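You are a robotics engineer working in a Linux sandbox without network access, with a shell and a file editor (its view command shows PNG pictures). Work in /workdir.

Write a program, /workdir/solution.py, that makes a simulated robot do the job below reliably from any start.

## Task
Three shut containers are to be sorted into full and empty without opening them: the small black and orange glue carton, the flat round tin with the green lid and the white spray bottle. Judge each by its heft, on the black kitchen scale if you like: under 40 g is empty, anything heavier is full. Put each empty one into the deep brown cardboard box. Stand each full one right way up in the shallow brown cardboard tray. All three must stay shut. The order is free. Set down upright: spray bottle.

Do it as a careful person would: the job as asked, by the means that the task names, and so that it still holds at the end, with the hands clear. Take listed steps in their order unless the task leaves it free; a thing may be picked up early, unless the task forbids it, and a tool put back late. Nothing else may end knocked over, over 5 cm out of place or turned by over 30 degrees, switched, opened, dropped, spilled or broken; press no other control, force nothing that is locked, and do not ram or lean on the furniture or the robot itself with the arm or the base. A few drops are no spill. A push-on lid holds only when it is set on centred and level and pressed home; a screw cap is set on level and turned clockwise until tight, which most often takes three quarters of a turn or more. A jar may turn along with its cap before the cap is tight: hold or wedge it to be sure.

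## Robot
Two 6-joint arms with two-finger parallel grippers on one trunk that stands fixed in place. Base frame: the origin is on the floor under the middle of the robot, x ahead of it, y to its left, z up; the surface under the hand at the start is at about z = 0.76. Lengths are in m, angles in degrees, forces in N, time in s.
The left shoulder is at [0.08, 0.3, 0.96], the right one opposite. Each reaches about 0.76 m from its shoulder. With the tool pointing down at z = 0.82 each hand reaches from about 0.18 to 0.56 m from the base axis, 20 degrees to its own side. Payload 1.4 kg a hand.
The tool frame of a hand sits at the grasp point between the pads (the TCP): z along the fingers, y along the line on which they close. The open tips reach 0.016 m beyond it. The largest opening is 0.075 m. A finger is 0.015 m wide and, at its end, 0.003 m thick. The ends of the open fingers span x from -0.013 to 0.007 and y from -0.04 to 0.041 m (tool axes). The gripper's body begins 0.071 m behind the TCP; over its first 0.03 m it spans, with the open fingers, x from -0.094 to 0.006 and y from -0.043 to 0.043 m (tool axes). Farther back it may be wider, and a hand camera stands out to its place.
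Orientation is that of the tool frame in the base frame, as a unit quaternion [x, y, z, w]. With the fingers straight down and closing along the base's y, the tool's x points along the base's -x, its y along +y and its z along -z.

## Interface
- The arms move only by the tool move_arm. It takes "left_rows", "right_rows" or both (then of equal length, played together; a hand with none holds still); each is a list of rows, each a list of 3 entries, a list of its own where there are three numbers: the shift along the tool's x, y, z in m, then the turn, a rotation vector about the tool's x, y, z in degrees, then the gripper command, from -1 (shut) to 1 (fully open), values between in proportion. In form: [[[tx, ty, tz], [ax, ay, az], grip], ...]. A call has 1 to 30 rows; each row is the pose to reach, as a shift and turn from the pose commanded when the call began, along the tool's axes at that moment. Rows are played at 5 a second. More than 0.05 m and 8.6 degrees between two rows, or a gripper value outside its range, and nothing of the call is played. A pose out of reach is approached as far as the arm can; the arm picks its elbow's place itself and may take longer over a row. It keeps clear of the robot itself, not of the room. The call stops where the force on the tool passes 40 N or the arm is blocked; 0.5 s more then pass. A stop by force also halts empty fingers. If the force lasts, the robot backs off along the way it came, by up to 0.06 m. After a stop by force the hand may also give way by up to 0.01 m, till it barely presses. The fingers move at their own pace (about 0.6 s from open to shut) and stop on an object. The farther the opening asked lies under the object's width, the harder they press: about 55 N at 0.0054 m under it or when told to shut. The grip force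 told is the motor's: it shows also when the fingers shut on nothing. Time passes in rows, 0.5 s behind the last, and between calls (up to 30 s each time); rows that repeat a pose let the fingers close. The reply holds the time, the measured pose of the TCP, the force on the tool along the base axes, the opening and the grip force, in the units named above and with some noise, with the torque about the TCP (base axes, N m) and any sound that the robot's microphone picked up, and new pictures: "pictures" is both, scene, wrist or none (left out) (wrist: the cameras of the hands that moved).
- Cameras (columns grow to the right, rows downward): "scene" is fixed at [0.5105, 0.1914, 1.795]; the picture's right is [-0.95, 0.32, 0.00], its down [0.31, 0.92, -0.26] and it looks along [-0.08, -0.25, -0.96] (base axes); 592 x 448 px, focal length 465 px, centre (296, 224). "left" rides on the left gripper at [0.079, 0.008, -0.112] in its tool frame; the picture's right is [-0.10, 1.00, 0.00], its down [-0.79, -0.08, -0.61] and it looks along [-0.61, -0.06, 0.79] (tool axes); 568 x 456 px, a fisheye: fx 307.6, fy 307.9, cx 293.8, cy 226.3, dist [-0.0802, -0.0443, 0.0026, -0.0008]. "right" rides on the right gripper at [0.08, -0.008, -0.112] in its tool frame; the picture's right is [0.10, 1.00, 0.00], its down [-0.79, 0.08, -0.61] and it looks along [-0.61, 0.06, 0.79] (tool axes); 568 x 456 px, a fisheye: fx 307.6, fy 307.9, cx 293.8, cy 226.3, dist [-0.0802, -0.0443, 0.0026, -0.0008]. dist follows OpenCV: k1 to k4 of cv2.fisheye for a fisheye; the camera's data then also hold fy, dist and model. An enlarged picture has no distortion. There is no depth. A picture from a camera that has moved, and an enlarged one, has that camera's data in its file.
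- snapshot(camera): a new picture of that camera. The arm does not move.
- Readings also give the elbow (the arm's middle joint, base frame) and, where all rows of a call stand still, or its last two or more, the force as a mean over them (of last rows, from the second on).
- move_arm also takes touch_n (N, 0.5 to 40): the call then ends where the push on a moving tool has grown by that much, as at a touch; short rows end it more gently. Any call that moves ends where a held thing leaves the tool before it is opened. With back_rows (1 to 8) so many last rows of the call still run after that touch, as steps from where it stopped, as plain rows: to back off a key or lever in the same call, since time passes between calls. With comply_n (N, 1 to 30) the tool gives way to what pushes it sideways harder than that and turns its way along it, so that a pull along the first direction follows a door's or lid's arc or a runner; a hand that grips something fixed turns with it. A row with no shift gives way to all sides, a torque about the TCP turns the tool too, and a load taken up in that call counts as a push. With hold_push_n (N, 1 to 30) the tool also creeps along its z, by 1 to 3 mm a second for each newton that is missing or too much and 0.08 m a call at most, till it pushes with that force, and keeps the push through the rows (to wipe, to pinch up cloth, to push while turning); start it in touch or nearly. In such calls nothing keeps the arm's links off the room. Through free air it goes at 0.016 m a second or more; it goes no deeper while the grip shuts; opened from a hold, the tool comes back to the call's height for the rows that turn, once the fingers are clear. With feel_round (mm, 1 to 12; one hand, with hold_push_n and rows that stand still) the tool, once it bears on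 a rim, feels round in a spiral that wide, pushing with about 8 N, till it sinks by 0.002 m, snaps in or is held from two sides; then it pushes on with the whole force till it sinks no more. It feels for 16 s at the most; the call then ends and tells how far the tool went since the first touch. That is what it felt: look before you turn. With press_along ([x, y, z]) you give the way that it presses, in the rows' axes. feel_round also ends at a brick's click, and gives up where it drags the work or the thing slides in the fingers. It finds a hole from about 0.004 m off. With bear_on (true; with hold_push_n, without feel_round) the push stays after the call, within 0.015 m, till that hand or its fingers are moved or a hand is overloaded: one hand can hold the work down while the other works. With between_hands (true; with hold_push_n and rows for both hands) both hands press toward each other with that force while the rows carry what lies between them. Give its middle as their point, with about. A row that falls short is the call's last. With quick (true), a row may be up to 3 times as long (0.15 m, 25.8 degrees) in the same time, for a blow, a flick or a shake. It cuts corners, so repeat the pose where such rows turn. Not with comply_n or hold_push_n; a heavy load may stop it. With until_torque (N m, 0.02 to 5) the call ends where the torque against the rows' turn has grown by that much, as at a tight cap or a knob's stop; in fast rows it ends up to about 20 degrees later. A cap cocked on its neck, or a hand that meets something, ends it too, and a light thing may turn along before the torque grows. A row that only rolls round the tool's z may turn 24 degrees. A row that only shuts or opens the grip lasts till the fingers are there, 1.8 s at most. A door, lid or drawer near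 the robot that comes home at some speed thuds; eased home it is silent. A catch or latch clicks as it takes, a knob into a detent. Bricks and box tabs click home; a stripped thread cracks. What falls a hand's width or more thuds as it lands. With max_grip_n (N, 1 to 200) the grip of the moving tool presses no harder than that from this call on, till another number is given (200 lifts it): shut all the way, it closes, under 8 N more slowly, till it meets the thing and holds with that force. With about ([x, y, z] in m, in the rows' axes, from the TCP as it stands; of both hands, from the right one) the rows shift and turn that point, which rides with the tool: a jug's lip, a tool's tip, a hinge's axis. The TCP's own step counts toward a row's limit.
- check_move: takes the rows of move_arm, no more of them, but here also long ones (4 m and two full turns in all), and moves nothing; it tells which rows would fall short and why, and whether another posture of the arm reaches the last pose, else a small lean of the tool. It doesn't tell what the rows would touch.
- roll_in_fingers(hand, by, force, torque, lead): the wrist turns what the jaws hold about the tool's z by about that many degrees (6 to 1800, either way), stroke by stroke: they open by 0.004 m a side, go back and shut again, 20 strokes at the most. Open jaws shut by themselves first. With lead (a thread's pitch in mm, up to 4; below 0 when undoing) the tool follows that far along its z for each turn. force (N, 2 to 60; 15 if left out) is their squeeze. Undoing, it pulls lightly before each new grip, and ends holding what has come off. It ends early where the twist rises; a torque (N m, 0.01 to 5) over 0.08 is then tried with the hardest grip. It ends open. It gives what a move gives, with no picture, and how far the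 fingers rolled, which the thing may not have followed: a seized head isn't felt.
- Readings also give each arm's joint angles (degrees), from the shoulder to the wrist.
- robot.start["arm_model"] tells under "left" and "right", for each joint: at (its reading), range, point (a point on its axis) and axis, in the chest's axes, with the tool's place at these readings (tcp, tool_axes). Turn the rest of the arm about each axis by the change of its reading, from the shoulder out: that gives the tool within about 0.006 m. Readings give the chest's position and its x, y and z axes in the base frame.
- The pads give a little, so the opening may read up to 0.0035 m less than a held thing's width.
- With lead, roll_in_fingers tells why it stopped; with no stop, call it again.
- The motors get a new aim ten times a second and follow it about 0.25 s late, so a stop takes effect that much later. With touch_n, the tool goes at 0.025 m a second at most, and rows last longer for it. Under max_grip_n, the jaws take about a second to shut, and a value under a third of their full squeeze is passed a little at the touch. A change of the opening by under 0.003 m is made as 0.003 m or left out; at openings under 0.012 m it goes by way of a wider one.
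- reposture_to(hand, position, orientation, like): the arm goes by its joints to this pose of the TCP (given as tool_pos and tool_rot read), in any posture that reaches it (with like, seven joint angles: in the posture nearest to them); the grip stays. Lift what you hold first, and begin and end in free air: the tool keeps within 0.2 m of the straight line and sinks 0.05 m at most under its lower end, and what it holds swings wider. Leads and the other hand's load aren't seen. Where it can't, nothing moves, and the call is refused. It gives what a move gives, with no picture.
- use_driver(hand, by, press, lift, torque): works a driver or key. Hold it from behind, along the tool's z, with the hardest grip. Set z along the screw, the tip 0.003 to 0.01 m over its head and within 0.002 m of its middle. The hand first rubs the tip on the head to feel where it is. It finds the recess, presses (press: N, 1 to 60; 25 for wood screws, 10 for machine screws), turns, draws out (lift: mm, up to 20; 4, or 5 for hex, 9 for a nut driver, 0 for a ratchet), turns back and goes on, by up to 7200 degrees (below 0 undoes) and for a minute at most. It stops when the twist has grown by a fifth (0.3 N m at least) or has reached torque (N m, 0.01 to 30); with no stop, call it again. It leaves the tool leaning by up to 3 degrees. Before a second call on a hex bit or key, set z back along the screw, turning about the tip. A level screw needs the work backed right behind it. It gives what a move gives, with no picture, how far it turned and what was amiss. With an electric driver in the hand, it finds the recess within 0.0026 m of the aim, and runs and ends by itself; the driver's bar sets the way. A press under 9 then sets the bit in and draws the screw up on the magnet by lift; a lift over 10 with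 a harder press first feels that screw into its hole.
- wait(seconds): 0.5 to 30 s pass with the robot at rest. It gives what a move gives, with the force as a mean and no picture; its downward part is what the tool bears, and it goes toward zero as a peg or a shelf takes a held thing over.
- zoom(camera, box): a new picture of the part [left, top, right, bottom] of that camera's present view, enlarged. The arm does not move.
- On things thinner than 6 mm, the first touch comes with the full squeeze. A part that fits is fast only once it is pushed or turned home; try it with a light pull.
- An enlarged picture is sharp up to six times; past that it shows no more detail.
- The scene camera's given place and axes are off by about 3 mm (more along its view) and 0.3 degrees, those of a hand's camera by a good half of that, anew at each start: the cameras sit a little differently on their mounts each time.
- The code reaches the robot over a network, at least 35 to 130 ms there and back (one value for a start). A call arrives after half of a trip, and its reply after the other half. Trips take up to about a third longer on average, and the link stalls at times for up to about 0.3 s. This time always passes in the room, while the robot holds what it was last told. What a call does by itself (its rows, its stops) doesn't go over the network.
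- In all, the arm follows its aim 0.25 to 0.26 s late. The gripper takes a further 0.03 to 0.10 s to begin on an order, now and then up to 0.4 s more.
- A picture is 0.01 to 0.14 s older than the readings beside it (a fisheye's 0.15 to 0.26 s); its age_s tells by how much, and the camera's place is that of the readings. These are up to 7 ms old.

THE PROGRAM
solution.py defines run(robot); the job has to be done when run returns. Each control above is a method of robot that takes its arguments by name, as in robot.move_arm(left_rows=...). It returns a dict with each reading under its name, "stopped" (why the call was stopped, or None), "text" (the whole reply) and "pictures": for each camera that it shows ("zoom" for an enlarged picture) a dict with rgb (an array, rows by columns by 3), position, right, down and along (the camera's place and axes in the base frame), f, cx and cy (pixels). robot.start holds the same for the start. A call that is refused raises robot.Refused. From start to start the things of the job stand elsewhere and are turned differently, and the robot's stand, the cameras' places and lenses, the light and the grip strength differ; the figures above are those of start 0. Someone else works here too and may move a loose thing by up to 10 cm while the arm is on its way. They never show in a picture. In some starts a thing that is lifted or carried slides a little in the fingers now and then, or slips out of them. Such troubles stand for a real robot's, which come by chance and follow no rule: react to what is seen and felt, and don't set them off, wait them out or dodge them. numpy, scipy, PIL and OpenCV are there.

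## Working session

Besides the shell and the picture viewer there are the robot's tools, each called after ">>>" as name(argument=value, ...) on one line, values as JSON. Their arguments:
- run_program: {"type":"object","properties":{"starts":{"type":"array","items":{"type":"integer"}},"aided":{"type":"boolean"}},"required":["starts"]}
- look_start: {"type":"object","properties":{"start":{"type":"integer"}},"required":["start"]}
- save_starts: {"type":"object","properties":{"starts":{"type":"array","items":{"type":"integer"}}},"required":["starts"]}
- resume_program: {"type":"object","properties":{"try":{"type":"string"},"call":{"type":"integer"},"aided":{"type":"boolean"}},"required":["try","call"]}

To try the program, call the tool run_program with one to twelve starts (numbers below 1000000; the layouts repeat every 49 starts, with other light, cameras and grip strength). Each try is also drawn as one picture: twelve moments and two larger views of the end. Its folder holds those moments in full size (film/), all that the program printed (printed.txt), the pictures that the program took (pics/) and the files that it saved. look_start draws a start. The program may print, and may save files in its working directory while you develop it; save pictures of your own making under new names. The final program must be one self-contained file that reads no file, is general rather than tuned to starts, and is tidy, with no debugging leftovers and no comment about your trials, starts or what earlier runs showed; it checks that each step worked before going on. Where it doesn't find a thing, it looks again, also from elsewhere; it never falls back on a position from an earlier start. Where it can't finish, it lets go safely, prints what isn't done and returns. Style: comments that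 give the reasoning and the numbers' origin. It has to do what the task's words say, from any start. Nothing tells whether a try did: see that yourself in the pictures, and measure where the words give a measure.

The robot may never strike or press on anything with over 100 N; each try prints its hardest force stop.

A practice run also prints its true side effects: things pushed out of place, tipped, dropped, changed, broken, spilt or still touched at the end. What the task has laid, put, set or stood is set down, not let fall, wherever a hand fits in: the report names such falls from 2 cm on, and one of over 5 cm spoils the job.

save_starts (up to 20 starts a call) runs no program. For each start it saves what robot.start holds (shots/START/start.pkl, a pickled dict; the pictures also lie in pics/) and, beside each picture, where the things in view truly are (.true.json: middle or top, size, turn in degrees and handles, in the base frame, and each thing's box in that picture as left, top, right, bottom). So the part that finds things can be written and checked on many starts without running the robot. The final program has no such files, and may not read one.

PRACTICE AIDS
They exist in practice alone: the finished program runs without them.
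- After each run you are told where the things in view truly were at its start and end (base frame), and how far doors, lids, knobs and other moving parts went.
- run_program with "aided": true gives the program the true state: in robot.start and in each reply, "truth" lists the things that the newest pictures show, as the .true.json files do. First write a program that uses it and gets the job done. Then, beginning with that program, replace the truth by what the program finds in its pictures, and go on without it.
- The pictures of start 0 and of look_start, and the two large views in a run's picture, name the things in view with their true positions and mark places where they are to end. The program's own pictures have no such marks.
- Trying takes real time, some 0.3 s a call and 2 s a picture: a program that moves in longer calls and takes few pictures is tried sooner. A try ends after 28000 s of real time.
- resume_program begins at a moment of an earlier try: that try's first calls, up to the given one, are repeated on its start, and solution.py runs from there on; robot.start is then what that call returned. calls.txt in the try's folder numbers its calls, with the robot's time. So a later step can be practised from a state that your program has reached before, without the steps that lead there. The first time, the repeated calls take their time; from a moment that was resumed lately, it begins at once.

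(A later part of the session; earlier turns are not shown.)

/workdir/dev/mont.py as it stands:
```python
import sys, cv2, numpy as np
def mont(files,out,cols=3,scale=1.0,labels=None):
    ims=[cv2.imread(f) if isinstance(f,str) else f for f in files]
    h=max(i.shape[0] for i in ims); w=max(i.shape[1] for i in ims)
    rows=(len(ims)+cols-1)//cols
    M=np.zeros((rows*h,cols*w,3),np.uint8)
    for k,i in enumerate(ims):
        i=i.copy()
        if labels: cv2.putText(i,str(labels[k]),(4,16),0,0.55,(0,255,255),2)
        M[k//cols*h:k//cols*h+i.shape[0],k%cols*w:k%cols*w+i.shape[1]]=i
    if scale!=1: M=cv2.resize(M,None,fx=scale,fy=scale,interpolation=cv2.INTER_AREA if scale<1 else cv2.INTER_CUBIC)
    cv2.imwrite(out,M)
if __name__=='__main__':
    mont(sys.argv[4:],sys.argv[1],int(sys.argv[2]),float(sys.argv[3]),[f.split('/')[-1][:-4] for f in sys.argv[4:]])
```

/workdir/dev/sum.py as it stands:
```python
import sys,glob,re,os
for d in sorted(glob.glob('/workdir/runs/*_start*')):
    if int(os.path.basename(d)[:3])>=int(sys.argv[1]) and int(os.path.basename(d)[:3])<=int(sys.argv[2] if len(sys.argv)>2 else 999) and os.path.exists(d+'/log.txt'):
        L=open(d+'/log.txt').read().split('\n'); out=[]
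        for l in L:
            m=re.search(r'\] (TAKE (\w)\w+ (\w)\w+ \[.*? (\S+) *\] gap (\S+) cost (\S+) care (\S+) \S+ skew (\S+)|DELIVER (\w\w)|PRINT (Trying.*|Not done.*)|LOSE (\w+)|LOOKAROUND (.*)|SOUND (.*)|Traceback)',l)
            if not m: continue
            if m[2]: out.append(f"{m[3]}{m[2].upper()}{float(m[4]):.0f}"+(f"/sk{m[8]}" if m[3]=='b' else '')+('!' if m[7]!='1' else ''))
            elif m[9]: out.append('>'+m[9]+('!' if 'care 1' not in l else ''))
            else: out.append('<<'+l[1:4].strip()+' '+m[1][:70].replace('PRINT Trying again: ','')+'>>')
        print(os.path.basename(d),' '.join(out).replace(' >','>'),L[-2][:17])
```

View /tmp/m.png

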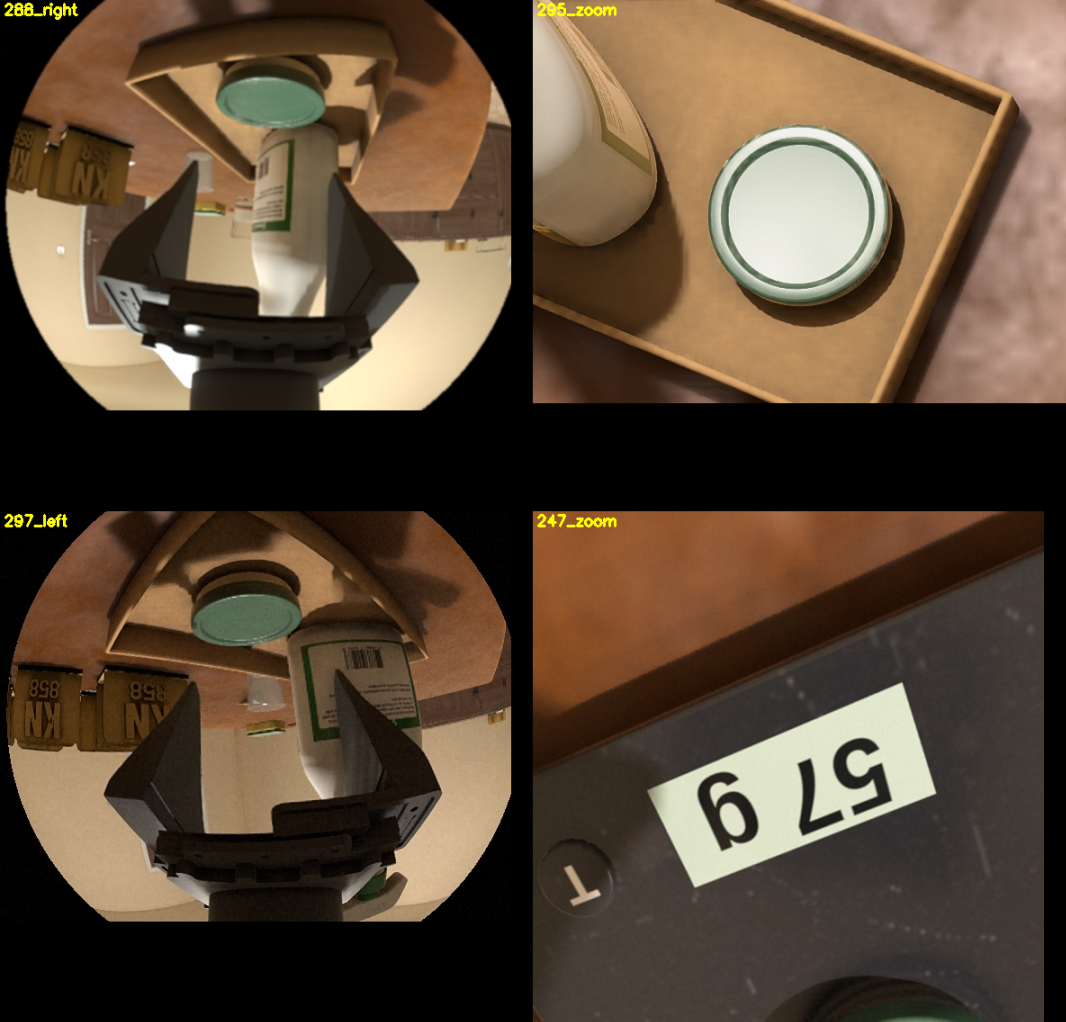

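>>> run_program(starts=[120,121,122,123,124,125,126,127,128,129,130,131])

```text
start 120: the program ran to its end; ended at 524 s after 264 calls; force stops 0; side effects: none; picture: runs/036_start120/film.png
truly, at the start (base frame, m): glue box middle [0.354, 0.062, 0.773], turned 84.0 degrees; packing box middle [0.454, -0.222, 0.802], turned -5.0 degrees; needle tin middle [0.55, 0.0, 0.768], turned 90.0 degrees; carton lid top [0.493, 0.398, 0.764], turned -78.0 degrees; spray bottle middle [0.578, 0.103, 0.895], turned 1.0 degrees; kitchen scale middle [0.48, -0.42, 0.769], turned -90.0 degrees; kitchen scale tare button middle [0.394, -0.475, 0.779], slid to -0.0 (shut 0.0, open 0.002); slotted base middle [0.67, -0.26, 0.763], turned 94.0 degrees; glue box flap middle [0.348, 0.012, 0.777], turned to 90.0 degrees (shut 90.0, open 0.0); tin lid middle [0.55, 0.0, 0.774], turned 90.0 degrees; engraved panel middle [0.708, -0.423, 0.761], turned 96.0 degrees; plain panel middle [0.698, -0.547, 0.761], turned 85.0 degrees; napkin holder middle [0.715, -0.025, 0.797], turned 93.0 degrees
truly, at the end (base frame, m): glue box middle [0.445, -0.222, 0.777], turned -5.0 degrees; packing box middle [0.454, -0.222, 0.802], turned -5.0 degrees; carton lid top [0.493, 0.399, 0.764], turned -78.0 degrees; spray bottle middle [0.468, 0.434, 0.899], turned 57.0 degrees; spray bottle trigger middle [0.447, 0.403, 0.989], turned to -0.0 degrees (shut 0.0, open 20.0)
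truly, parts that move: kitchen scale tare button slides from 0 (shut) to 2 (open) mm: -0 at the start, -0 to -0 on the way, -0 at the end; glue box flap turns from 90 (shut) to 0 (open) degrees: 90 at the start, 90 to 90 on the way, 90 at the end; spray bottle trigger turns from 0 (shut) to 20 (open) degrees: -0 at the start, -0 to -0 on the way, -0 at the end
calls 264 time 523.6 cpu 101

start 121: the program ran to its end; ended at 409 s after 229 calls; force stops 0; side effects: none; picture: runs/036_start121/film.png
truly, at the start (base frame, m): glue box middle [0.414, -0.053, 0.773], turned -16.0 degrees; packing box middle [0.453, -0.265, 0.802], turned 4.0 degrees; needle tin middle [0.55, -0.05, 0.768], turned 90.0 degrees; carton lid top [0.434, 0.234, 0.764], turned 94.0 degrees; spray bottle middle [0.573, 0.05, 0.895], turned 180.0 degrees; box lid middle [0.434, 0.234, 0.772], turned 94.0 degrees; kitchen scale middle [0.48, -0.47, 0.769], turned -90.0 degrees; kitchen scale tare button middle [0.394, -0.525, 0.779], slid to -0.0 (shut 0.0, open 0.002); mixing cup middle [0.65, 0.3, 0.781], turned 90.0 degrees; glue box flap middle [0.366, -0.039, 0.777], turned to 90.0 degrees (shut 90.0, open 0.0); slotted base middle [0.67, -0.31, 0.763], turned 94.0 degrees; tin lid middle [0.55, -0.05, 0.774], turned 90.0 degrees; spray bottle trigger middle [0.609, 0.05, 0.985], turned to -0.0 degrees (shut 0.0, open 20.0); glue cap middle [0.72, 0.356, 0.771], turned -144.0 degrees; napkin holder middle [0.715, 0.175, 0.797], turned 88.0 degrees; engraved panel middle [0.708, -0.473, 0.761], turned 96.0 degrees
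truly, at the end (base frame, m): glue box middle [0.443, -0.266, 0.777], turned 4.0 degrees; packing box middle [0.453, -0.265, 0.802], turned 4.0 degrees; needle tin middle [0.438, 0.175, 0.771], turned 124.0 degrees; carton lid top [0.435, 0.234, 0.764], turned 94.0 degrees; spray bottle middle [0.43, 0.286, 0.899], turned 138.0 degrees
truly, parts that move: kitchen scale tare button slides from 0 (shut) to 2 (open) mm: -0 at the start, -0 to -0 on the way, -0 at the end; glue box flap turns from 90 (shut) to 0 (open) degrees: 90 at the start, 90 to 90 on the way, 90 at the end; spray bottle trigger turns from 0 (shut) to 20 (open) degrees: -0 at the start, -0 to -0 on the way, -0 at the end
calls 229 time 408.4 cpu 84

start 122: the program ran to its end; ended at 445 s after 236 calls; force stops 0; side effects: none; picture: runs/036_start122/film.png
truly, at the start (base frame, m): glue box middle [0.456, 0.005, 0.773], turned 171.0 degrees; packing box middle [0.539, -0.262, 0.802], turned -172.0 degrees; needle tin middle [0.6, -0.05, 0.768], turned 90.0 degrees; carton lid top [0.454, 0.337, 0.764], turned -108.0 degrees; spray bottle middle [0.602, 0.189, 0.895], turned 88.0 degrees; kitchen scale middle [0.53, -0.47, 0.769], turned -90.0 degrees; kitchen scale tare button middle [0.444, -0.525, 0.779], slid to -0.0 (shut 0.0, open 0.002); glue box flap middle [0.506, -0.002, 0.777], turned to 90.0 degrees (shut 90.0, open 0.0); tin lid middle [0.6, -0.05, 0.774], turned 90.0 degrees; slotted base middle [0.72, -0.31, 0.763], turned 94.0 degrees; spray bottle trigger middle [0.601, 0.152, 0.985], turned to -0.0 degrees (shut 0.0, open 20.0); box lid middle [0.454, 0.337, 0.772], turned -108.0 degrees; engraved panel middle [0.758, -0.473, 0.761],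 turned 96.0 degrees; napkin holder middle [0.765, -0.075, 0.797], turned 93.0 degrees
truly, at the end (base frame, m): glue box middle [0.513, -0.268, 0.777], turned -173.0 degrees; packing box middle [0.539, -0.262, 0.802], turned -172.0 degrees; needle tin middle [0.439, 0.29, 0.771], turned 117.0 degrees; carton lid top [0.454, 0.337, 0.764], turned -108.0 degrees; spray bottle middle [0.475, 0.382, 0.899], turned -153.0 degrees
truly, parts that move: kitchen scale tare button slides from 0 (shut) to 2 (open) mm: -0 at the start, -0 to -0 on the way, -0 at the end; glue box flap turns from 90 (shut) to 0 (open) degrees: 90 at the start, 90 to 90 on the way, 90 at the end; spray bottle trigger turns from 0 (shut) to 20 (open) degrees: -0 at the start, -0 to -0 on the way, -0 at the end
calls 236 time 444.9 cpu 94

start 123: the program ran to its end; ended at 419 s after 244 calls; force stops 0; side effects: none; picture: runs/036_start123/film.png
truly, at the start (base frame, m): glue box middle [0.4, -0.198, 0.773], turned 161.0 degrees; packing box middle [0.453, -0.325, 0.802], turned -178.0 degrees; needle tin middle [0.5, -0.1, 0.768], turned 90.0 degrees; carton lid top [0.429, 0.263, 0.764], turned -113.0 degrees; spray bottle middle [0.388, 0.022, 0.895], turned -104.0 degrees; box lid middle [0.429, 0.263, 0.772], turned -113.0 degrees; glue box flap middle [0.448, -0.214, 0.777], turned to 90.0 degrees (shut 90.0, open 0.0); mixing cup middle [0.6, 0.25, 0.781], turned 90.0 degrees; kitchen scale middle [0.43, -0.52, 0.769], turned -90.0 degrees; tin lid middle [0.5, -0.1, 0.774], turned 90.0 degrees; slotted base middle [0.62, -0.36, 0.763], turned 94.0 degrees; spray bottle trigger middle [0.396, 0.058, 0.985], turned to -0.0 degrees (shut 0.0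, open 20.0); glue cap middle [0.67, 0.306, 0.771], turned -144.0 degrees; kitchen scale tare button middle [0.344, -0.575, 0.779], slid to -0.0 (shut 0.0, open 0.002); glue tube middle [0.707, 0.325, 0.766], turned -144.0 degrees; napkin holder middle [0.665, -0.125, 0.797], turned 93.0 degrees
truly, at the end (base frame, m): glue box middle [0.454, -0.327, 0.777], turned -178.0 degrees; packing box middle [0.453, -0.325, 0.802], turned -178.0 degrees; needle tin middle [0.4, 0.201, 0.771], turned 111.0 degrees; carton lid top [0.429, 0.263, 0.764], turned -113.0 degrees; spray bottle middle [0.449, 0.316, 0.899], turned -141.0 degrees
truly, parts that move: glue box flap turns from 90 (shut) to 0 (open) degrees: 90 at the start, 90 to 90 on the way, 90 at the end; spray bottle trigger turns from 0 (shut) to 20 (open) degrees: -0 at the start, -0 to -0 on the way, -0 at the end; kitchen scale tare button slides from 0 (shut) to 2 (open) mm: -0 at the start, -0 to -0 on the way, -0 at the end
calls 244 time 418.9 cpu 96

start 124: the program ran to its end; ended at 506 s after 259 calls; force stops 0; side effects: none; picture: runs/036_start124/film.png
truly, at the start (base frame, m): glue box middle [0.493, 0.066, 0.773], turned -8.0 degrees; packing box middle [0.539, -0.289, 0.802], turned -158.0 degrees; needle tin middle [0.6, -0.1, 0.768], turned 90.0 degrees; carton lid top [0.56, 0.243, 0.764], turned -78.0 degrees; spray bottle middle [0.648, -0.003, 0.895], turned 2.0 degrees; box lid middle [0.56, 0.243, 0.772], turned -78.0 degrees; glue box flap middle [0.443, 0.073, 0.777], turned to 90.0 degrees (shut 90.0, open 0.0); kitchen scale middle [0.53, -0.52, 0.769], turned -90.0 degrees; kitchen scale tare button middle [0.444, -0.575, 0.779], slid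 to -0.0 (shut 0.0, open 0.002); tin lid middle [0.6, -0.1, 0.774], turned 90.0 degrees; mixing cup middle [0.7, 0.25, 0.781], turned 90.0 degrees; slotted base middle [0.72, -0.36, 0.763], turned 94.0 degrees; spray bottle trigger middle [0.611, -0.004, 0.985], turned to -0.0 degrees (shut 0.0, open 20.0); glue cap middle [0.77, 0.306, 0.771], turned -144.0 degrees; napkin holder middle [0.765, -0.125, 0.797], turned 93.0 degrees; napkin holder middle [0.765, 0.125, 0.797], turned 88.0 degrees
truly, at the end (base frame, m): glue box middle [0.539, -0.292, 0.777], turned 22.0 degrees; packing box middle [0.539, -0.289, 0.802], turned -158.0 degrees; needle tin middle [0.567, 0.196, 0.771], turned 116.0 degrees; carton lid top [0.561, 0.243, 0.764], turned -79.0 degrees; spray bottle middle [0.555, 0.28, 0.899], turned -33.0 degrees
truly, parts that move: glue box flap turns from 90 (shut) to 0 (open) degrees: 90 at the start, 90 to 90 on the way, 90 at the end; kitchen scale tare button slides from 0 (shut) to 2 (open) mm: -0 at the start, -0 to -0 on the way, -0 at the end; spray bottle trigger turns from 0 (shut) to 20 (open) degrees: -0 at the start, -0 to -0 on the way, -0 at the end
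calls 259 time 506.1 cpu 101

start 125: the program ran to its end; ended at 413 s after 222 calls; force stops 0; side effects: none; picture: runs/036_start125/film.png
truly, at the start (base frame, m): glue box middle [0.444, -0.018, 0.773], turned 47.0 degrees; packing box middle [0.443, -0.188, 0.802], turned 4.0 degrees; carton lid top [0.42, 0.233, 0.764], turned 51.0 degrees; spray bottle middle [0.62, 0.157, 0.895], turned -73.0 degrees; kitchen scale middle [0.48, -0.47, 0.769], turned -90.0 degrees; kitchen scale tare button middle [0.394, -0.525, 0.779], slid to -0.0 (shut 0.0, open 0.002); glue box flap middle [0.41, -0.055, 0.777], turned to 90.0 degrees (shut 90.0, open 0.0); slotted base middle [0.67, -0.31, 0.763], turned 94.0 degrees; tin lid middle [0.55, -0.05, 0.774], turned 90.0 degrees; box lid middle [0.42, 0.233, 0.772], turned 51.0 degrees; engraved panel middle [0.708, -0.473, 0.761], turned 96.0 degrees; spray bottle trigger middle [0.61, 0.192, 0.985], turned to -0.0 degrees (shut 0.0, open 20.0); napkin holder middle [0.715, -0.075, 0.797], turned 93.0 degrees; plain panel middle [0.698, -0.597, 0.761], turned 85.0 degrees
truly, at the end (base frame, m): glue box middle [0.426, -0.268, 0.777], turned 5.0 degrees; packing box middle [0.433, -0.266, 0.802], turned 5.0 degrees; carton lid top [0.421, 0.233, 0.764], turned 51.0 degrees; spray bottle middle [0.448, 0.263, 0.899], turned 5.0 degrees; spray bottle trigger middle [0.411, 0.26, 0.989], turned to -0.0 degrees (shut 0.0, open 20.0)
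truly, parts that move: kitchen scale tare button slides from 0 (shut) to 2 (open) mm: -0 at the start, -0 to -0 on the way, -0 at the end; glue box flap turns from 90 (shut) to 0 (open) degrees: 90 at the start, 90 to 90 on the way, 90 at the end; spray bottle trigger turns from 0 (shut) to 20 (open) degrees: -0 at the start, -0 to -0 on the way, -0 at the end
calls 222 time 412.7 cpu 86

start 126: the program ran to its end; ended at 448 s after 232 calls; force stops 0; side effects: none; picture: runs/036_start126/film.png
truly, at the start (base frame, m): glue box middle [0.406, -0.072, 0.773], turned 6.0 degrees; packing box middle [0.413, -0.247, 0.802], turned 0.0 degrees; needle tin middle [0.55, -0.1, 0.768], turned 90.0 degrees; carton lid top [0.398, 0.147, 0.764], turned -96.0 degrees; spray bottle middle [0.609, 0.115, 0.895], turned -68.0 degrees; glue box flap middle [0.356, -0.078, 0.777], turned to 90.0 degrees (shut 90.0, open 0.0); box lid middle [0.398, 0.147, 0.772], turned -96.0 degrees; spray bottle trigger middle [0.595, 0.149, 0.985], turned to -0.0 degrees (shut 0.0, open 20.0); tin lid middle [0.55, -0.1, 0.774], turned 90.0 degrees; mixing cup middle [0.65, 0.25, 0.781], turned 90.0 degrees
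truly, at the end (base frame, m): glue box middle [0.405, -0.247, 0.777], turned 0.0 degrees; packing box middle [0.413, -0.247, 0.802], turned 0.0 degrees; needle tin middle [0.388, 0.076, 0.771], turned 177.0 degrees; carton lid top [0.398, 0.147, 0.764], turned -96.0 degrees; spray bottle middle [0.405, 0.204, 0.899], turned -51.0 degrees
truly, parts that move: glue box flap turns from 90 (shut) to 0 (open) degrees: 90 at the start, 90 to 90 on the way, 90 at the end; spray bottle trigger turns from 0 (shut) to 20 (open) degrees: -0 at the start, -0 to -0 on the way, -0 at the end; kitchen scale tare button slides from 0 (shut) to 2 (open) mm: -0 at the start, -0 to -0 on the way, -0 at the end
calls 232 time 446.5 cpu 88

start 127: the program ran to its end; ended at 480 s after 262 calls; force stops 0; side effects: none; picture: runs/036_start127/film.png
truly, at the start (base frame, m): glue box middle [0.46, -0.009, 0.773], turned 56.0 degrees; packing box middle [0.564, -0.238, 0.802], turned 21.0 degrees; carton lid top [0.481, 0.289, 0.764], turned -88.0 degrees; spray bottle middle [0.741, 0.0, 0.895], turned 90.0 degrees; box lid middle [0.481, 0.289, 0.772], turned -88.0 degrees; kitchen scale tare button middle [0.494, -0.525, 0.779], slid to -0.0 (shut 0.0, open 0.002); glue box flap middle [0.432, -0.052, 0.777], turned to 90.0 degrees (shut 90.0, open 0.0); kitchen scale middle [0.58, -0.47, 0.769], turned -90.0 degrees; mixing cup middle [0.75, 0.3, 0.781], turned 90.0 degrees; tin lid middle [0.65, -0.05, 0.774], turned 90.0 degrees; slotted base middle [0.77, -0.31, 0.763], turned 94.0 degrees; glue cap middle [0.82, 0.356, 0.771], turned -144.0 degrees; spray bottle trigger middle [0.741, -0.036, 0.985], turned to -0.0 degrees (shut 0.0, open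 20.0); napkin holder middle [0.815, 0.175, 0.797], turned 88.0 degrees
truly, at the end (base frame, m): glue box middle [0.531, -0.253, 0.777], turned 21.0 degrees; packing box middle [0.564, -0.238, 0.802], turned 21.0 degrees; needle tin middle [0.483, 0.239, 0.771], turned 137.0 degrees; carton lid top [0.481, 0.289, 0.764], turned -88.0 degrees; spray bottle middle [0.476, 0.337, 0.899], turned 141.0 degrees
truly, parts that move: kitchen scale tare button slides from 0 (shut) to 2 (open) mm: -0 at the start, -0 to -0 on the way, -0 at the end; glue box flap turns from 90 (shut) to 0 (open) degrees: 90 at the start, 90 to 90 on the way, 90 at the end; spray bottle trigger turns from 0 (shut) to 20 (open) degrees: -0 at the start, -0 to -0 on the way, -0 at the end
calls 262 time 479.1 cpu 97

start 128: the program ran to its end; ended at 410 s after 227 calls; force stops 0; side effects: none; picture: runs/036_start128/film.png
truly, at the start (base frame, m): glue box middle [0.43, 0.016, 0.773], turned 53.0 degrees; packing box middle [0.446, -0.239, 0.802], turned 146.0 degrees; needle tin middle [0.55, -0.05, 0.768], turned 90.0 degrees; carton lid top [0.423, 0.296, 0.764], turned 27.0 degrees; spray bottle middle [0.619, 0.089, 0.895], turned -94.0 degrees; kitchen scale middle [0.48, -0.47, 0.769], turned -90.0 degrees; kitchen scale tare button middle [0.394, -0.525, 0.779], slid to -0.0 (shut 0.0, open 0.002); glue box flap middle [0.4, -0.025, 0.777], turned to 90.0 degrees (shut 90.0, open 0.0); slotted base middle [0.67, -0.31, 0.763], turned 94.0 degrees; tin lid middle [0.55, -0.05, 0.774], turned 90.0 degrees; box lid middle [0.423, 0.296, 0.772], turned 27.0 degrees; engraved panel middle [0.708, -0.473, 0.761], turned 96.0 degrees; spray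 bottle trigger middle [0.622, 0.126, 0.985], turned to -0.0 degrees (shut 0.0, open 20.0); napkin holder middle [0.715, -0.075, 0.797], turned 93.0 degrees; plain panel middle [0.698, -0.597, 0.761], turned 85.0 degrees
truly, at the end (base frame, m): glue box middle [0.442, -0.237, 0.777], turned -34.0 degrees; packing box middle [0.446, -0.239, 0.802], turned 146.0 degrees; needle tin middle [0.355, 0.261, 0.771], turned 117.0 degrees; carton lid top [0.423, 0.296, 0.764], turned 27.0 degrees; spray bottle middle [0.466, 0.324, 0.899], turned -122.0 degrees
truly, parts that move: kitchen scale tare button slides from 0 (shut) to 2 (open) mm: -0 at the start, -0 to -0 on the way, -0 at the end; glue box flap turns from 90 (shut) to 0 (open) degrees: 90 at the start, 90 to 90 on the way, 90 at the end; spray bottle trigger turns from 0 (shut) to 20 (open) degrees: -0 at the start, -0 to -0 on the way, -0 at the end
calls 227 time 408.9 cpu 81

start 129: the program ran to its end; ended at 554 s after 290 calls; force stops 0; side effects: none; picture: runs/036_start129/film.png
truly, at the start (base frame, m): glue box middle [0.455, -0.011, 0.773], turned -172.0 degrees; packing box middle [0.435, -0.222, 0.802], turned -93.0 degrees; needle tin middle [0.6, -0.1, 0.768], turned 90.0 degrees; carton lid top [0.511, 0.238, 0.764], turned 153.0 degrees; spray bottle middle [0.623, 0.0, 0.895], turned 180.0 degrees; box lid middle [0.511, 0.238, 0.772], turned 153.0 degrees; kitchen scale middle [0.53, -0.52, 0.769], turned -90.0 degrees; kitchen scale tare button middle [0.444, -0.575, 0.779], slid to -0.0 (shut 0.0, open 0.002); tin lid middle [0.6, -0.1, 0.774], turned 90.0 degrees; mixing cup middle [0.7, 0.25, 0.781], turned 90.0 degrees; glue box flap middle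 [0.505, -0.004, 0.777], turned to 90.0 degrees (shut 90.0, open 0.0); slotted base middle [0.72, -0.36, 0.763], turned 94.0 degrees; glue cap middle [0.77, 0.306, 0.771], turned -144.0 degrees; spray bottle trigger middle [0.659, 0.0, 0.985], turned to -0.0 degrees (shut 0.0, open 20.0); napkin holder middle [0.765, 0.125, 0.797], turned 88.0 degrees; napkin holder middle [0.765, -0.125, 0.797], turned 93.0 degrees
truly, at the end (base frame, m): glue box middle [0.434, -0.244, 0.777], turned -93.0 degrees; packing box middle [0.435, -0.222, 0.802], turned -93.0 degrees; carton lid top [0.512, 0.238, 0.764], turned 153.0 degrees; spray bottle middle [0.551, 0.211, 0.899], turned -163.0 degrees
truly, parts that move: kitchen scale tare button slides from 0 (shut) to 2 (open) mm: -0 at the start, -0 to -0 on the way, -0 at the end; glue box flap turns from 90 (shut) to 0 (open) degrees: 90 at the start, 90 to 90 on the way, 90 at the end; spray bottle trigger turns from 0 (shut) to 20 (open) degrees: -0 at the start, -0 to -0 on the way, -0 at the end
calls 290 time 553.8 cpu 97

start 130: the program ran to its end; ended at 471 s after 251 calls; force stops 0; side effects: none; picture: runs/036_start130/film.png
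truly, at the start (base frame, m): glue box middle [0.464, 0.106, 0.773], turned 0.0 degrees; packing box middle [0.513, -0.184, 0.802], turned -1.0 degrees; needle tin middle [0.6, 0.0, 0.768], turned 90.0 degrees; carton lid top [0.522, 0.344, 0.764], turned -69.0 degrees; spray bottle middle [0.662, 0.122, 0.895], turned -72.0 degrees; box lid middle [0.522, 0.344, 0.772], turned -69.0 degrees; kitchen scale tare button middle [0.444, -0.475, 0.779], slid to -0.0 (shut 0.0, open 0.002); kitchen scale middle [0.53, -0.42, 0.769], turned -90.0 degrees; glue box flap middle [0.414, 0.106, 0.777], turned to 90.0 degrees (shut 90.0, open 0.0); spray bottle trigger middle [0.651, 0.157, 0.985], turned to -0.0 degrees (shut 0.0, open 20.0); mixing cup middle [0.7, 0.35, 0.781], turned 90.0 degrees; slotted base middle [0.72, -0.26, 0.763], turned 94.0 degrees; tin lid middle [0.6, 0.0, 0.774], turned 90.0 degrees; napkin holder middle [0.765, 0.225, 0.797], turned 88.0 degrees; engraved panel middle [0.758, -0.423, 0.761], turned 96.0 degrees; glue cap middle [0.77, 0.406, 0.771], turned -144.0 degrees
truly, at the end (base frame, m): glue box middle [0.51, -0.185, 0.777], turned -1.0 degrees; packing box middle [0.513, -0.184, 0.802], turned -1.0 degrees; carton lid top [0.522, 0.344, 0.764], turned -69.0 degrees; spray bottle middle [0.512, 0.403, 0.899], turned -10.0 degrees; spray bottle trigger middle [0.476, 0.409, 0.989], turned to -0.0 degrees (shut 0.0, open 20.0)
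truly, parts that move: kitchen scale tare button slides from 0 (shut) to 2 (open) mm: -0 at the start, -0 to -0 on the way, -0 at the end; glue box flap turns from 90 (shut) to 0 (open) degrees: 90 at the start, 90 to 90 on the way, 90 at the end; spray bottle trigger turns from 0 (shut) to 20 (open) degrees: -0 at the start, -0 to -0 on the way, -0 at the end
calls 251 time 470.3 cpu 93

start 131: the program ran to its end; ended at 445 s after 246 calls; force stops 0; side effects: none; picture: runs/036_start131/film.png
truly, at the start (base frame, m): glue box middle [0.452, -0.029, 0.773], turned 44.0 degrees; packing box middle [0.472, -0.224, 0.802], turned 143.0 degrees; carton lid top [0.479, 0.291, 0.764], turned -170.0 degrees; spray bottle middle [0.665, 0.117, 0.895], turned -80.0 degrees; kitchen scale middle [0.53, -0.47, 0.769], turned -90.0 degrees; kitchen scale tare button middle [0.444, -0.525, 0.779], slid to -0.0 (shut 0.0, open 0.002); glue box flap middle [0.416, -0.065, 0.777], turned to 90.0 degrees (shut 90.0, open 0.0); tin lid middle [0.6, -0.05, 0.774], turned 90.0 degrees; slotted base middle [0.72, -0.31, 0.763], turned 94.0 degrees; box lid middle [0.479, 0.291, 0.772], turned -170.0 degrees; engraved panel middle [0.758, -0.473, 0.761], turned 96.0 degrees; spray bottle trigger middle [0.658, 0.154, 0.985], turned to -0.0 degrees (shut 0.0, open 20.0); napkin holder middle [0.765, -0.075, 0.797], turned 93.0 degrees
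truly, at the end (base frame, m): glue box middle [0.467, -0.222, 0.777], turned -36.0 degrees; packing box middle [0.472, -0.224, 0.802], turned 143.0 degrees; carton lid top [0.479, 0.291, 0.764], turned -170.0 degrees; spray bottle middle [0.54, 0.302, 0.899], turned -20.0 degrees
truly, parts that move: kitchen scale tare button slides from 0 (shut) to 2 (open) mm: -0 at the start, -0 to -0 on the way, -0 at the end; glue box flap turns from 90 (shut) to 0 (open) degrees: 90 at the start, 90 to 90 on the way, 90 at the end; spray bottle trigger turns from 0 (shut) to 20 (open) degrees: -0 at the start, -0 to -0 on the way, -0 at the end
calls 246 time 443.1 cpu 93
```

```bash
cd /workdir; python3 dev/sum.py 36; grep -h "PRINT" runs/036_*/log.txt | grep -v "weighs" | sed 's/.*PRINT//' | sort | uniq -c
```

```text
036_start120 cR0>sc cR0>bo tR38>sc tR25>ta tL25>tr <<159 the tin has slipped out.>> <<159 LOSE tin>> tL10>tr bL60/sk0>tr [264 523.6 c101] 
036_start121 cR0>sc>sc cR0>bo tR45>sc tR31>tr bL60/sk-180>tr [229 408.4 c 84] 
036_start122 cR20>sc cR20>bo tR38>sc tR25>ta tL25>tr bL60/sk-152>tr [236 444.9 c 94] 
036_start123 cR40>sc>sc cR10>bo>bo>bo tR25>sc bR88/sk-180>tr tR31>tr>tr [244 418.9 c 96] 
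036_start124 cR40>sc>sc cR20 <<81 the carton has been moved.>> cR10>bo tR38>sc tR25>ta tL31>tr bL60/sk-20>tr [259 506.1 c101] 
036_start125 cR10>sc <<52 LOSE box>>>sc cR10>bo tR25>sc tR25>tr bL60/sk10>tr [222 412.7 c 86] 
036_start126 cR10>sc cR10>bo tR25>sc tR18>tr <<135 the tin has slipped out.>> <<135 LOSE tin>> tR25>tr bL60/sk10>tr <<231 LOSE bottle>> [232 446.5 c 88] 
036_start127 cR30>sc cR30>bo tR45>sc tR25>ta tL25>tr bR100/sk-96>tr [262 479.1 c 97] 
036_start128 cR10>sc cR10>bo tR25>sc tR45>tr bR88/sk170>tr [227 408.9 c 81] 
036_start129 <<37 LOOKAROUND ['scale']>> cR20>sc cR20>bo tR38>sc tR25>ta tL25>tr <<165 the tin has slipped out.>> <<165 LOSE tin>> tL25>tr bL75/sk-180>tr <<218 the bottle has slipped out.>> <<218 LOSE bottle>> bL60/sk-180>tr [290 553.8 c 97] 
036_start130 cR40>sc>sc cR10>bo tR38>sc tR25>ta tL25>tr bL88/sk20>tr [251 470.3 c 93] 
036_start131 cR10>sc cR10>bo tR31>sc tR25>ta tL25>tr bL88/sk20>tr <<244 LOSE bottle>> [246 443.1 c 93] 
     12  All three are sorted.
      1  Trying again: the bottle has slipped out.
      1  Trying again: the carton has been moved.
      3  Trying again: the tin has slipped out.
```

```bash
cd /workdir; python3 dev/mont.py /tmp/m.png 3 0.8 runs/036_start1{20,25,29,30,31,26}/film/11_*.png
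```

```text
(no output)
```

View /tmp/m.png

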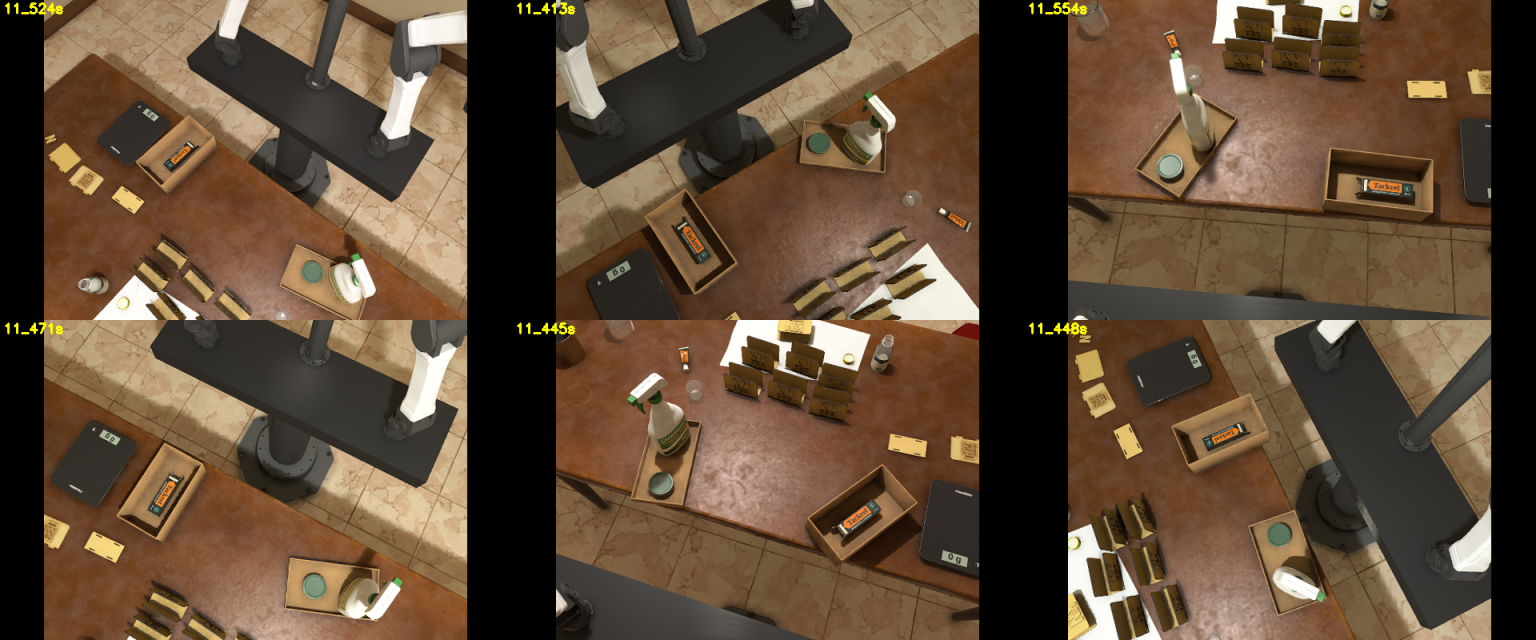

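```bash
cd /workdir; cp -r src src_ctx9_backup; cat dev/build.sh; cat src/00_head.py src/10_shapes.py
```

```text
cd /workdir; cat src/[0-9]*.py > dev/sol.py
if [ "$1" = dbg ]; then cat dev/sol.py dev/debug.py > solution.py; fi
if [ "$1" = final ]; then cp dev/sol.py solution.py; fi
python3 -m py_compile dev/sol.py
if [ "$1" = spoil ]; then cat dev/sol.py dev/debug.py dev/spoil.py > solution.py; fi
"""Sort a glue carton, a tin and a spray bottle into full (tray) and empty (deep box).

The scene camera finds the things. The hand cameras correct the arms' readings against those
things and check each one again just before the hand closes on it or sets it down. A thing is
hefted as it is lifted; what is too light for the arm to feel is weighed on the scale. Every
move is planned against the known shapes, and the job goes on from a fresh look after each step,
so a thing that was moved or has slipped is simply found and taken again.

Lengths are in m, forces in N and angles in radians unless a name or comment says otherwise.
"""
import collections
import copy
import functools
import itertools

import cv2
import numpy as np
from scipy.ndimage import minimum_filter1d
from scipy.spatial import ConvexHull
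from scipy.spatial.transform import Rotation

TABLE = 0.76                      # height of the table top, from the robot's description
EMPTY_BELOW = 40                  # grams, from the task
UP = np.array([0.0, 0.0, 1.0])
rad = np.radians
norm = np.linalg.norm


def turn(axis, angle):
    """Rotation matrices about the axis 0, 1 or 2 (x, y, z) for an angle or an array of them."""
    angle = np.asarray(angle, float)
    i, j = (axis + 1) % 3, (axis + 2) % 3
    matrix = np.zeros(angle.shape + (3, 3))
    matrix[..., axis, axis] = 1
    matrix[..., i, i] = matrix[..., j, j] = np.cos(angle)
    matrix[..., j, i] = np.sin(angle)
    matrix[..., i, j] = -np.sin(angle)
    return matrix


def rotation(vector):
    return Rotation.from_rotvec(vector).as_matrix()


def rotation_vector(matrix):
    return Rotation.from_matrix(matrix).as_rotvec()


def wrap(angle):
    return (angle + np.pi) % (2 * np.pi) - np.pi


def unit(vectors):
    vectors = np.asarray(vectors, float)
    return vectors / (norm(vectors, axis=-1, keepdims=True) + 1e-12)


# ---------------------------------------------------------------------------------------------
# Shapes. Their sizes were measured on enlarged pictures of the things.
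# ---------------------------------------------------------------------------------------------

# How the colour changes on crossing an edge inwards, as (brightness, red over green, green over
# blue). Such steps survive changes of light far better than the colours themselves.
ANY_STEP = np.zeros(3)
GREENER = unit([0, -1, -0.2])
BLACKER = unit([-0.5, -1, -0.4])
WHITER = unit([1, -0.5, -0.4])
BRIGHTER = unit([1, 0, 0])
MORE_ORANGE = unit([1, 1, 1])
# Bounds on the same three numbers, wide enough for shade, glare and the cameras' colour casts.
BROWN = ([0, 0.15, 0.3], [9, 1, 1.1])
ORANGE = ([4, 0.22, 0.15], [9, 9, 9])
NOT_RED = ([0, -9, -9], [9, 0.12, 9])
WHITE = ([4.9, -0.25, -0.25], [9, 0.25, 0.3])
GREY = ([0, -0.3, -0.3], [5.1, 0.3, 0.35])
BARE_METAL = ([4.3, -0.1, -0.1], [9, 0.45, 0.55])


def oblong(x0, x1, y0, y1, z):
    return np.array([[x0, y0, z], [x1, y0, z], [x1, y1, z], [x0, y1, z]], float)


def block(x0, x1, y0, y1, z0, z1):
    return np.vstack([oblong(x0, x1, y0, y1, z0), oblong(x0, x1, y0, y1, z1)])


def ring(half_x, half_y, z, corner=None, count=24):
    """A level ellipse or, given a corner radius, a rounded oblong; counter-clockwise."""
    angle = (np.arange(count) + 0.5) * 2 * np.pi / count
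    way = np.c_[np.cos(angle), np.sin(angle)]
    half = np.array([half_x, half_y])
    flat = way * half if corner is None else np.sign(way) * (half - corner) + way * corner
    return np.c_[flat, np.full(count, z)]


def round_part(*radii_and_heights, count=24):
    return np.vstack([ring(r, r, z, count=count) for r, z in radii_and_heights])


def inside_by(hull, points):
    """How far points lie inside a convex outline on the table."""
    return -np.max([a * points[..., 0] + b * points[..., 1] + c for a, b, c in hull], axis=0)


def along_segments(starts, ends, inward, step, spacing):
    """Edge samples as rows of: point, stretch of edge it stands for, way inwards, colour step."""
    counts = np.maximum(1, np.round(norm(ends - starts, axis=1) / spacing)).astype(int)
    which = np.repeat(np.arange(len(starts)), counts)
    place = np.arange(counts.sum()) - np.repeat(np.cumsum(counts) - counts, counts) + 0.5
    stretch = ((ends - starts) / counts[:, None])[which]
    return np.stack([starts[which] + stretch * place[:, None], stretch, inward[which],
                     np.tile(step, (len(which), 1))], axis=1)


def outline(corners, step=ANY_STEP, spacing=0.005):
    """Edge samples of a level, counter-clockwise polygon."""
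    corners = np.asarray(corners, float)
    ends = np.roll(corners, -1, axis=0)
    return along_segments(corners, ends, unit(np.cross(UP, ends - corners)), step, spacing)


class Part:
    """A convex piece of a thing. With a colour step, its silhouette is looked for in pictures."""

    def __init__(self, corners, step=None):
        hull = ConvexHull(corners)
        self.corners, self.step, self.facets = corners, step, hull.equations
        self.planes = np.unique(hull.equations.round(6), axis=0)
        self.seams = np.array([(i, j, *np.delete(hull.simplices[i], k))
                               for i, row in enumerate(hull.neighbors)
                               for k, j in enumerate(row) if i < j])

    def silhouette(self, eye):
        faces_eye = self.facets @ np.append(eye, 1) > 0
        seams = self.seams[faces_eye[self.seams[:, 0]] != faces_eye[self.seams[:, 1]]]
        starts, ends = self.corners[seams[:, 2]], self.corners[seams[:, 3]]
        inward = unit(self.corners.mean(axis=0) - (starts + ends) / 2)
        return along_segments(starts, ends, inward, self.step, 0.005)

    def distance(self, points):
        """Signed distance; near corners it errs on the safe, small side."""
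        return (self.planes[:, :3] @ points.T + self.planes[:, 3:]).max(axis=0)

    def hides(self, points, eye):
        """Whether more than 2 mm of this part lie between each point and the eye."""
        height = points @ self.planes[:, :3].T + self.planes[:, 3] + 0.0004
        slope = unit(eye - points) @ self.planes[:, :3].T + 1e-12
        enter = np.where(slope < 0, -height / slope, 0).max(axis=1).clip(0)
        leave = np.where(slope > 0, -height / slope, np.inf).min(axis=1)
        return np.minimum(leave, norm(eye - points, axis=1)) > enter + 0.002


class Shape:
    """What a thing looks like. The first part of a fixture is what things stand on.

    marks: painted or creased edges. plan: the level outlines by which it is first spotted.
    tints: oblongs on it, each with the least and the most that its colour can be.
    """

    def __init__(self, parts, marks=(), plan=(), period=0, tints=()):
        self.parts, self.marks, self.plan, self.tints = parts, list(marks), plan, tints
        self.period = rad(period)             # the turn after which it looks the same again
        self.corners = np.vstack([part.corners for part in parts])
        self.height = self.corners[:, 2].max()
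        self.radius = norm(self.corners[:, :2], axis=1).max()
        seams = np.vstack([part.corners[part.seams[:, 2:]] for part in parts])
        skin = np.vstack([self.corners, along_segments(*seams.swapaxes(0, 1), seams[:, 0], ANY_STEP, 0.015)[:, 0]])
        self.skin = skin[np.unique(np.round(skin / 0.018), axis=0, return_index=True)[1]]


def open_box(a, b, height):
    """A cardboard box with half sides a and b, 3 mm walls and a floor 4 mm over the table."""
    walls = [(-a, a, -b, 0.003 - b), (-a, a, b - 0.003, b),
             (-a, 0.003 - a, -b, b), (a - 0.003, a, -b, b)]
    parts = [Part(block(-a, a, -b, b, 0, FLOOR))] + [Part(block(*wall, 0, height)) for wall in walls]
    rim, floor, foot = (outline(oblong(inset - a, a - inset, inset - b, b - inset, z), spacing=0.01)
                        for inset, z in ((0.0015, height), (0.003, FLOOR), (0, 0)))
    return Shape(parts, [rim, floor, foot], rim, 180, [(oblong(-0.09, 0.09, -0.04, 0.04, height), BROWN)])


def carton_shape():
    label = outline([(-0.047, 0.0034, 0.026), (-0.039, -0.008, 0.026), (0.033, -0.008, 0.026),
                     (0.033, 0.0147, 0.026), (-0.039, 0.0147, 0.026)], MORE_ORANGE)
    bar = outline(oblong(-0.055, -0.0485, -0.014, 0.014, 0.026), BRIGHTER)
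    body = Part(block(-0.059, 0.059, -0.017, 0.017, 0, 0.026), BLACKER)
    tabs = [Part(np.array([(x, side * (y + thick), z) for x, y in ((-0.059, 0.016), (-0.073, 0.019))
                           for thick in (0, 0.001) for z in (0.001, 0.025)])) for side in (1, -1)]
    top = outline(oblong(-0.059, 0.059, -0.017, 0.017, 0.026), BLACKER, 0.008)
    tints = [(oblong(-0.035, 0.03, -0.006, 0.013, 0.026), ORANGE), (oblong(0.037, 0.057, -0.014, 0.014, 0.026), NOT_RED)]
    return Shape([body] + tabs, [label, bar], np.vstack([top, label, bar]), 360, tints)


def tin_shape():
    lid = Part(round_part((0.0325, 0.009), (0.0325, 0.016), (0.0305, 0.019), count=32), GREENER)
    body = Part(round_part((0.029, 0), (0.029, 0.009), count=12))
    return Shape([lid, body], [], outline(ring(0.032, 0.032, 0.016, count=32), GREENER), 0,
                 [(TIN_TOP, NOT_RED)])


def upturned_tin_shape():
    lid = Part(round_part((0.0305, 0), (0.0325, 0.003), (0.0325, 0.01), count=32))
    body = Part(round_part((0.029, 0.01), (0.029, 0.019), count=12))
    base = outline(ring(0.029, 0.029, 0.019, count=32), BRIGHTER)
    return Shape([lid, body], [base], base, 0, [(TIN_TOP, BARE_METAL)])


def bottle_shape():
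    """The neck's axis is the origin, and the nozzle points along -x.

    Its parts reach into each other, so that no edge is expected where they join.
    """
    def bevelled(*profile):
        nudges = 0.0025 * np.vstack([np.eye(3), -np.eye(3)])
        return np.vstack([[x, y, z] + nudges for x, z in profile for y in (-0.0096, 0.0096)])

    body = [(ring(a, b, z) + ring(a, b, z, corner=b)) / 2         # fuller than an ellipse
            for a, b, z in ((0.053, 0.029, 0.003), (0.053, 0.029, 0.105), (0.0385, 0.0275, 0.135))]
    trigger = [oblong(x - 0.0031, x + 0.0031, -0.006, 0.006, z)
               for x, z in ((-0.0363, 0.25), (-0.0433, 0.222), (-0.0405, 0.2033))]
    parts = [Part(np.vstack([*body, round_part((0.0134, 0.1843)), 0.2 * UP]), ANY_STEP),
             Part(round_part((0.0134, 0.17), (0.0134, 0.22), count=16), ANY_STEP),            # neck
             Part(round_part((0.0162, 0.2105), (0.0162, 0.2282), count=16), GREENER),         # collar
             Part(round_part((0.0107, 0.22), (0.0107, 0.2415), count=12), GREENER),           # stem
             Part(bevelled((-0.0419, 0.2521), (-0.0419, 0.2675), (0.0194, 0.2675), (0.0287, 0.2618),
                           (0.034, 0.244), (-0.01, 0.244)), ANY_STEP),                        # head
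             Part(bevelled((0.017, 0.244), (0.034, 0.244), (0.0373, 0.2329), (0.034, 0.2303)), ANY_STEP),
             Part(block(-0.0576, -0.0445, -0.0071, 0.0071, 0.2542, 0.2686), GREENER),         # nozzle
             Part(np.vstack(trigger))]
    plan = [outline(oblong(-0.044, 0.036, -0.012, 0.012, 0.267), WHITER, 0.008),
            outline(oblong(-0.058, -0.044, -0.0075, 0.0075, 0.267), GREENER, 0.003)]
    tints = [(oblong(-0.036, 0.024, -0.006, 0.006, 0.27), WHITE), (oblong(-0.054, -0.048, -0.004, 0.004, 0.267), NOT_RED)]
    return Shape(parts, [], np.vstack(plan), 360, tints)


def scale_shape():
    """The display is on the -x side, and the tare button beside it."""
    slab = Part(np.vstack([ring(0.11, 0.085, z, corner=0.02) for z in (0.003, 0.018)]), BLACKER)
    button = Part(block(-0.096, -0.076, -0.065, -0.045, 0.018, 0.022))
    display = outline(oblong(DISPLAY_X - 0.012, DISPLAY_X + 0.012, -0.03, 0.03, 0.018), BRIGHTER)
    top = outline(ring(0.11, 0.085, 0.018, corner=0.02, count=8), BLACKER, 0.012)
    return Shape([slab, button], [display], np.vstack([top, display]), 360,
                 [(oblong(-0.06, 0.09, -0.07, 0.07, 0.018), GREY)])


FLOOR = 0.004
DISPLAY_X = -0.086
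TIN_TOP = oblong(-0.016, 0.016, -0.016, 0.016, 0.019)
UPTURNED_TIN = upturned_tin_shape()
SHAPES = {"box": open_box(0.1175, 0.0625, 0.085), "tray": open_box(0.122, 0.067, 0.025),
          "scale": scale_shape(), "bottle": bottle_shape(), "carton": carton_shape(),
          "tin": tin_shape()}


class Thing:
    """A shape at a place: the middle of its underside, and its turn about the vertical."""

    def __init__(self, name, place, yaw, shape=None):
        self.name, self.shape = name, shape or SHAPES[name]
        self.place, self.yaw = np.array(place, float), float(yaw)
        self.axes = turn(2, self.yaw)

    def moved(self, shift=0.0, spin=0.0):
        return Thing(self.name, self.place + shift, self.yaw + spin, self.shape)

    def local(self, points):
        return (points - self.place) @ self.axes

    def world(self, points):
        return np.asarray(points) @ self.axes.T + self.place

    def distance(self, points, bare=False):
        """Signed distances to the thing (`bare`: without its floor); beyond 8 cm a lower bound."""
        x, y, z = np.moveaxis(points - self.place, -1, 0)
        result = np.maximum(np.sqrt(x * x + y * y) - self.shape.radius, z - self.shape.height)
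        near = result < 0.08
        if near.any():
            local = self.local(points[near])
            result[near] = np.min([part.distance(local) for part in self.shape.parts[bare:]], axis=0)
        return result

    def overlaps(self, other):
        """Whether the two would stand on the same ground, by more than a measuring error."""
        ground = ConvexHull(self.world(self.shape.corners)[:, :2]).equations
        return inside_by(ground, np.vstack([other.world(other.shape.skin), other.place])).max() > 0.008

    def hides(self, points, eye):
        points, eye = self.local(points), self.local(eye)
        return np.any([part.hides(points, eye) for part in self.shape.parts], axis=0)

    def edges(self, eye):
        """The edge samples (see along_segments) to be expected from that eye, in the base frame."""
        rows = np.vstack(self.shape.marks + [part.silhouette(self.local(eye))
                                             for part in self.shape.parts if part.step is not None])
        rows[:, :3] = rows[:, :3] @ self.axes.T
        rows[:, 0] += self.place
        return rows
```

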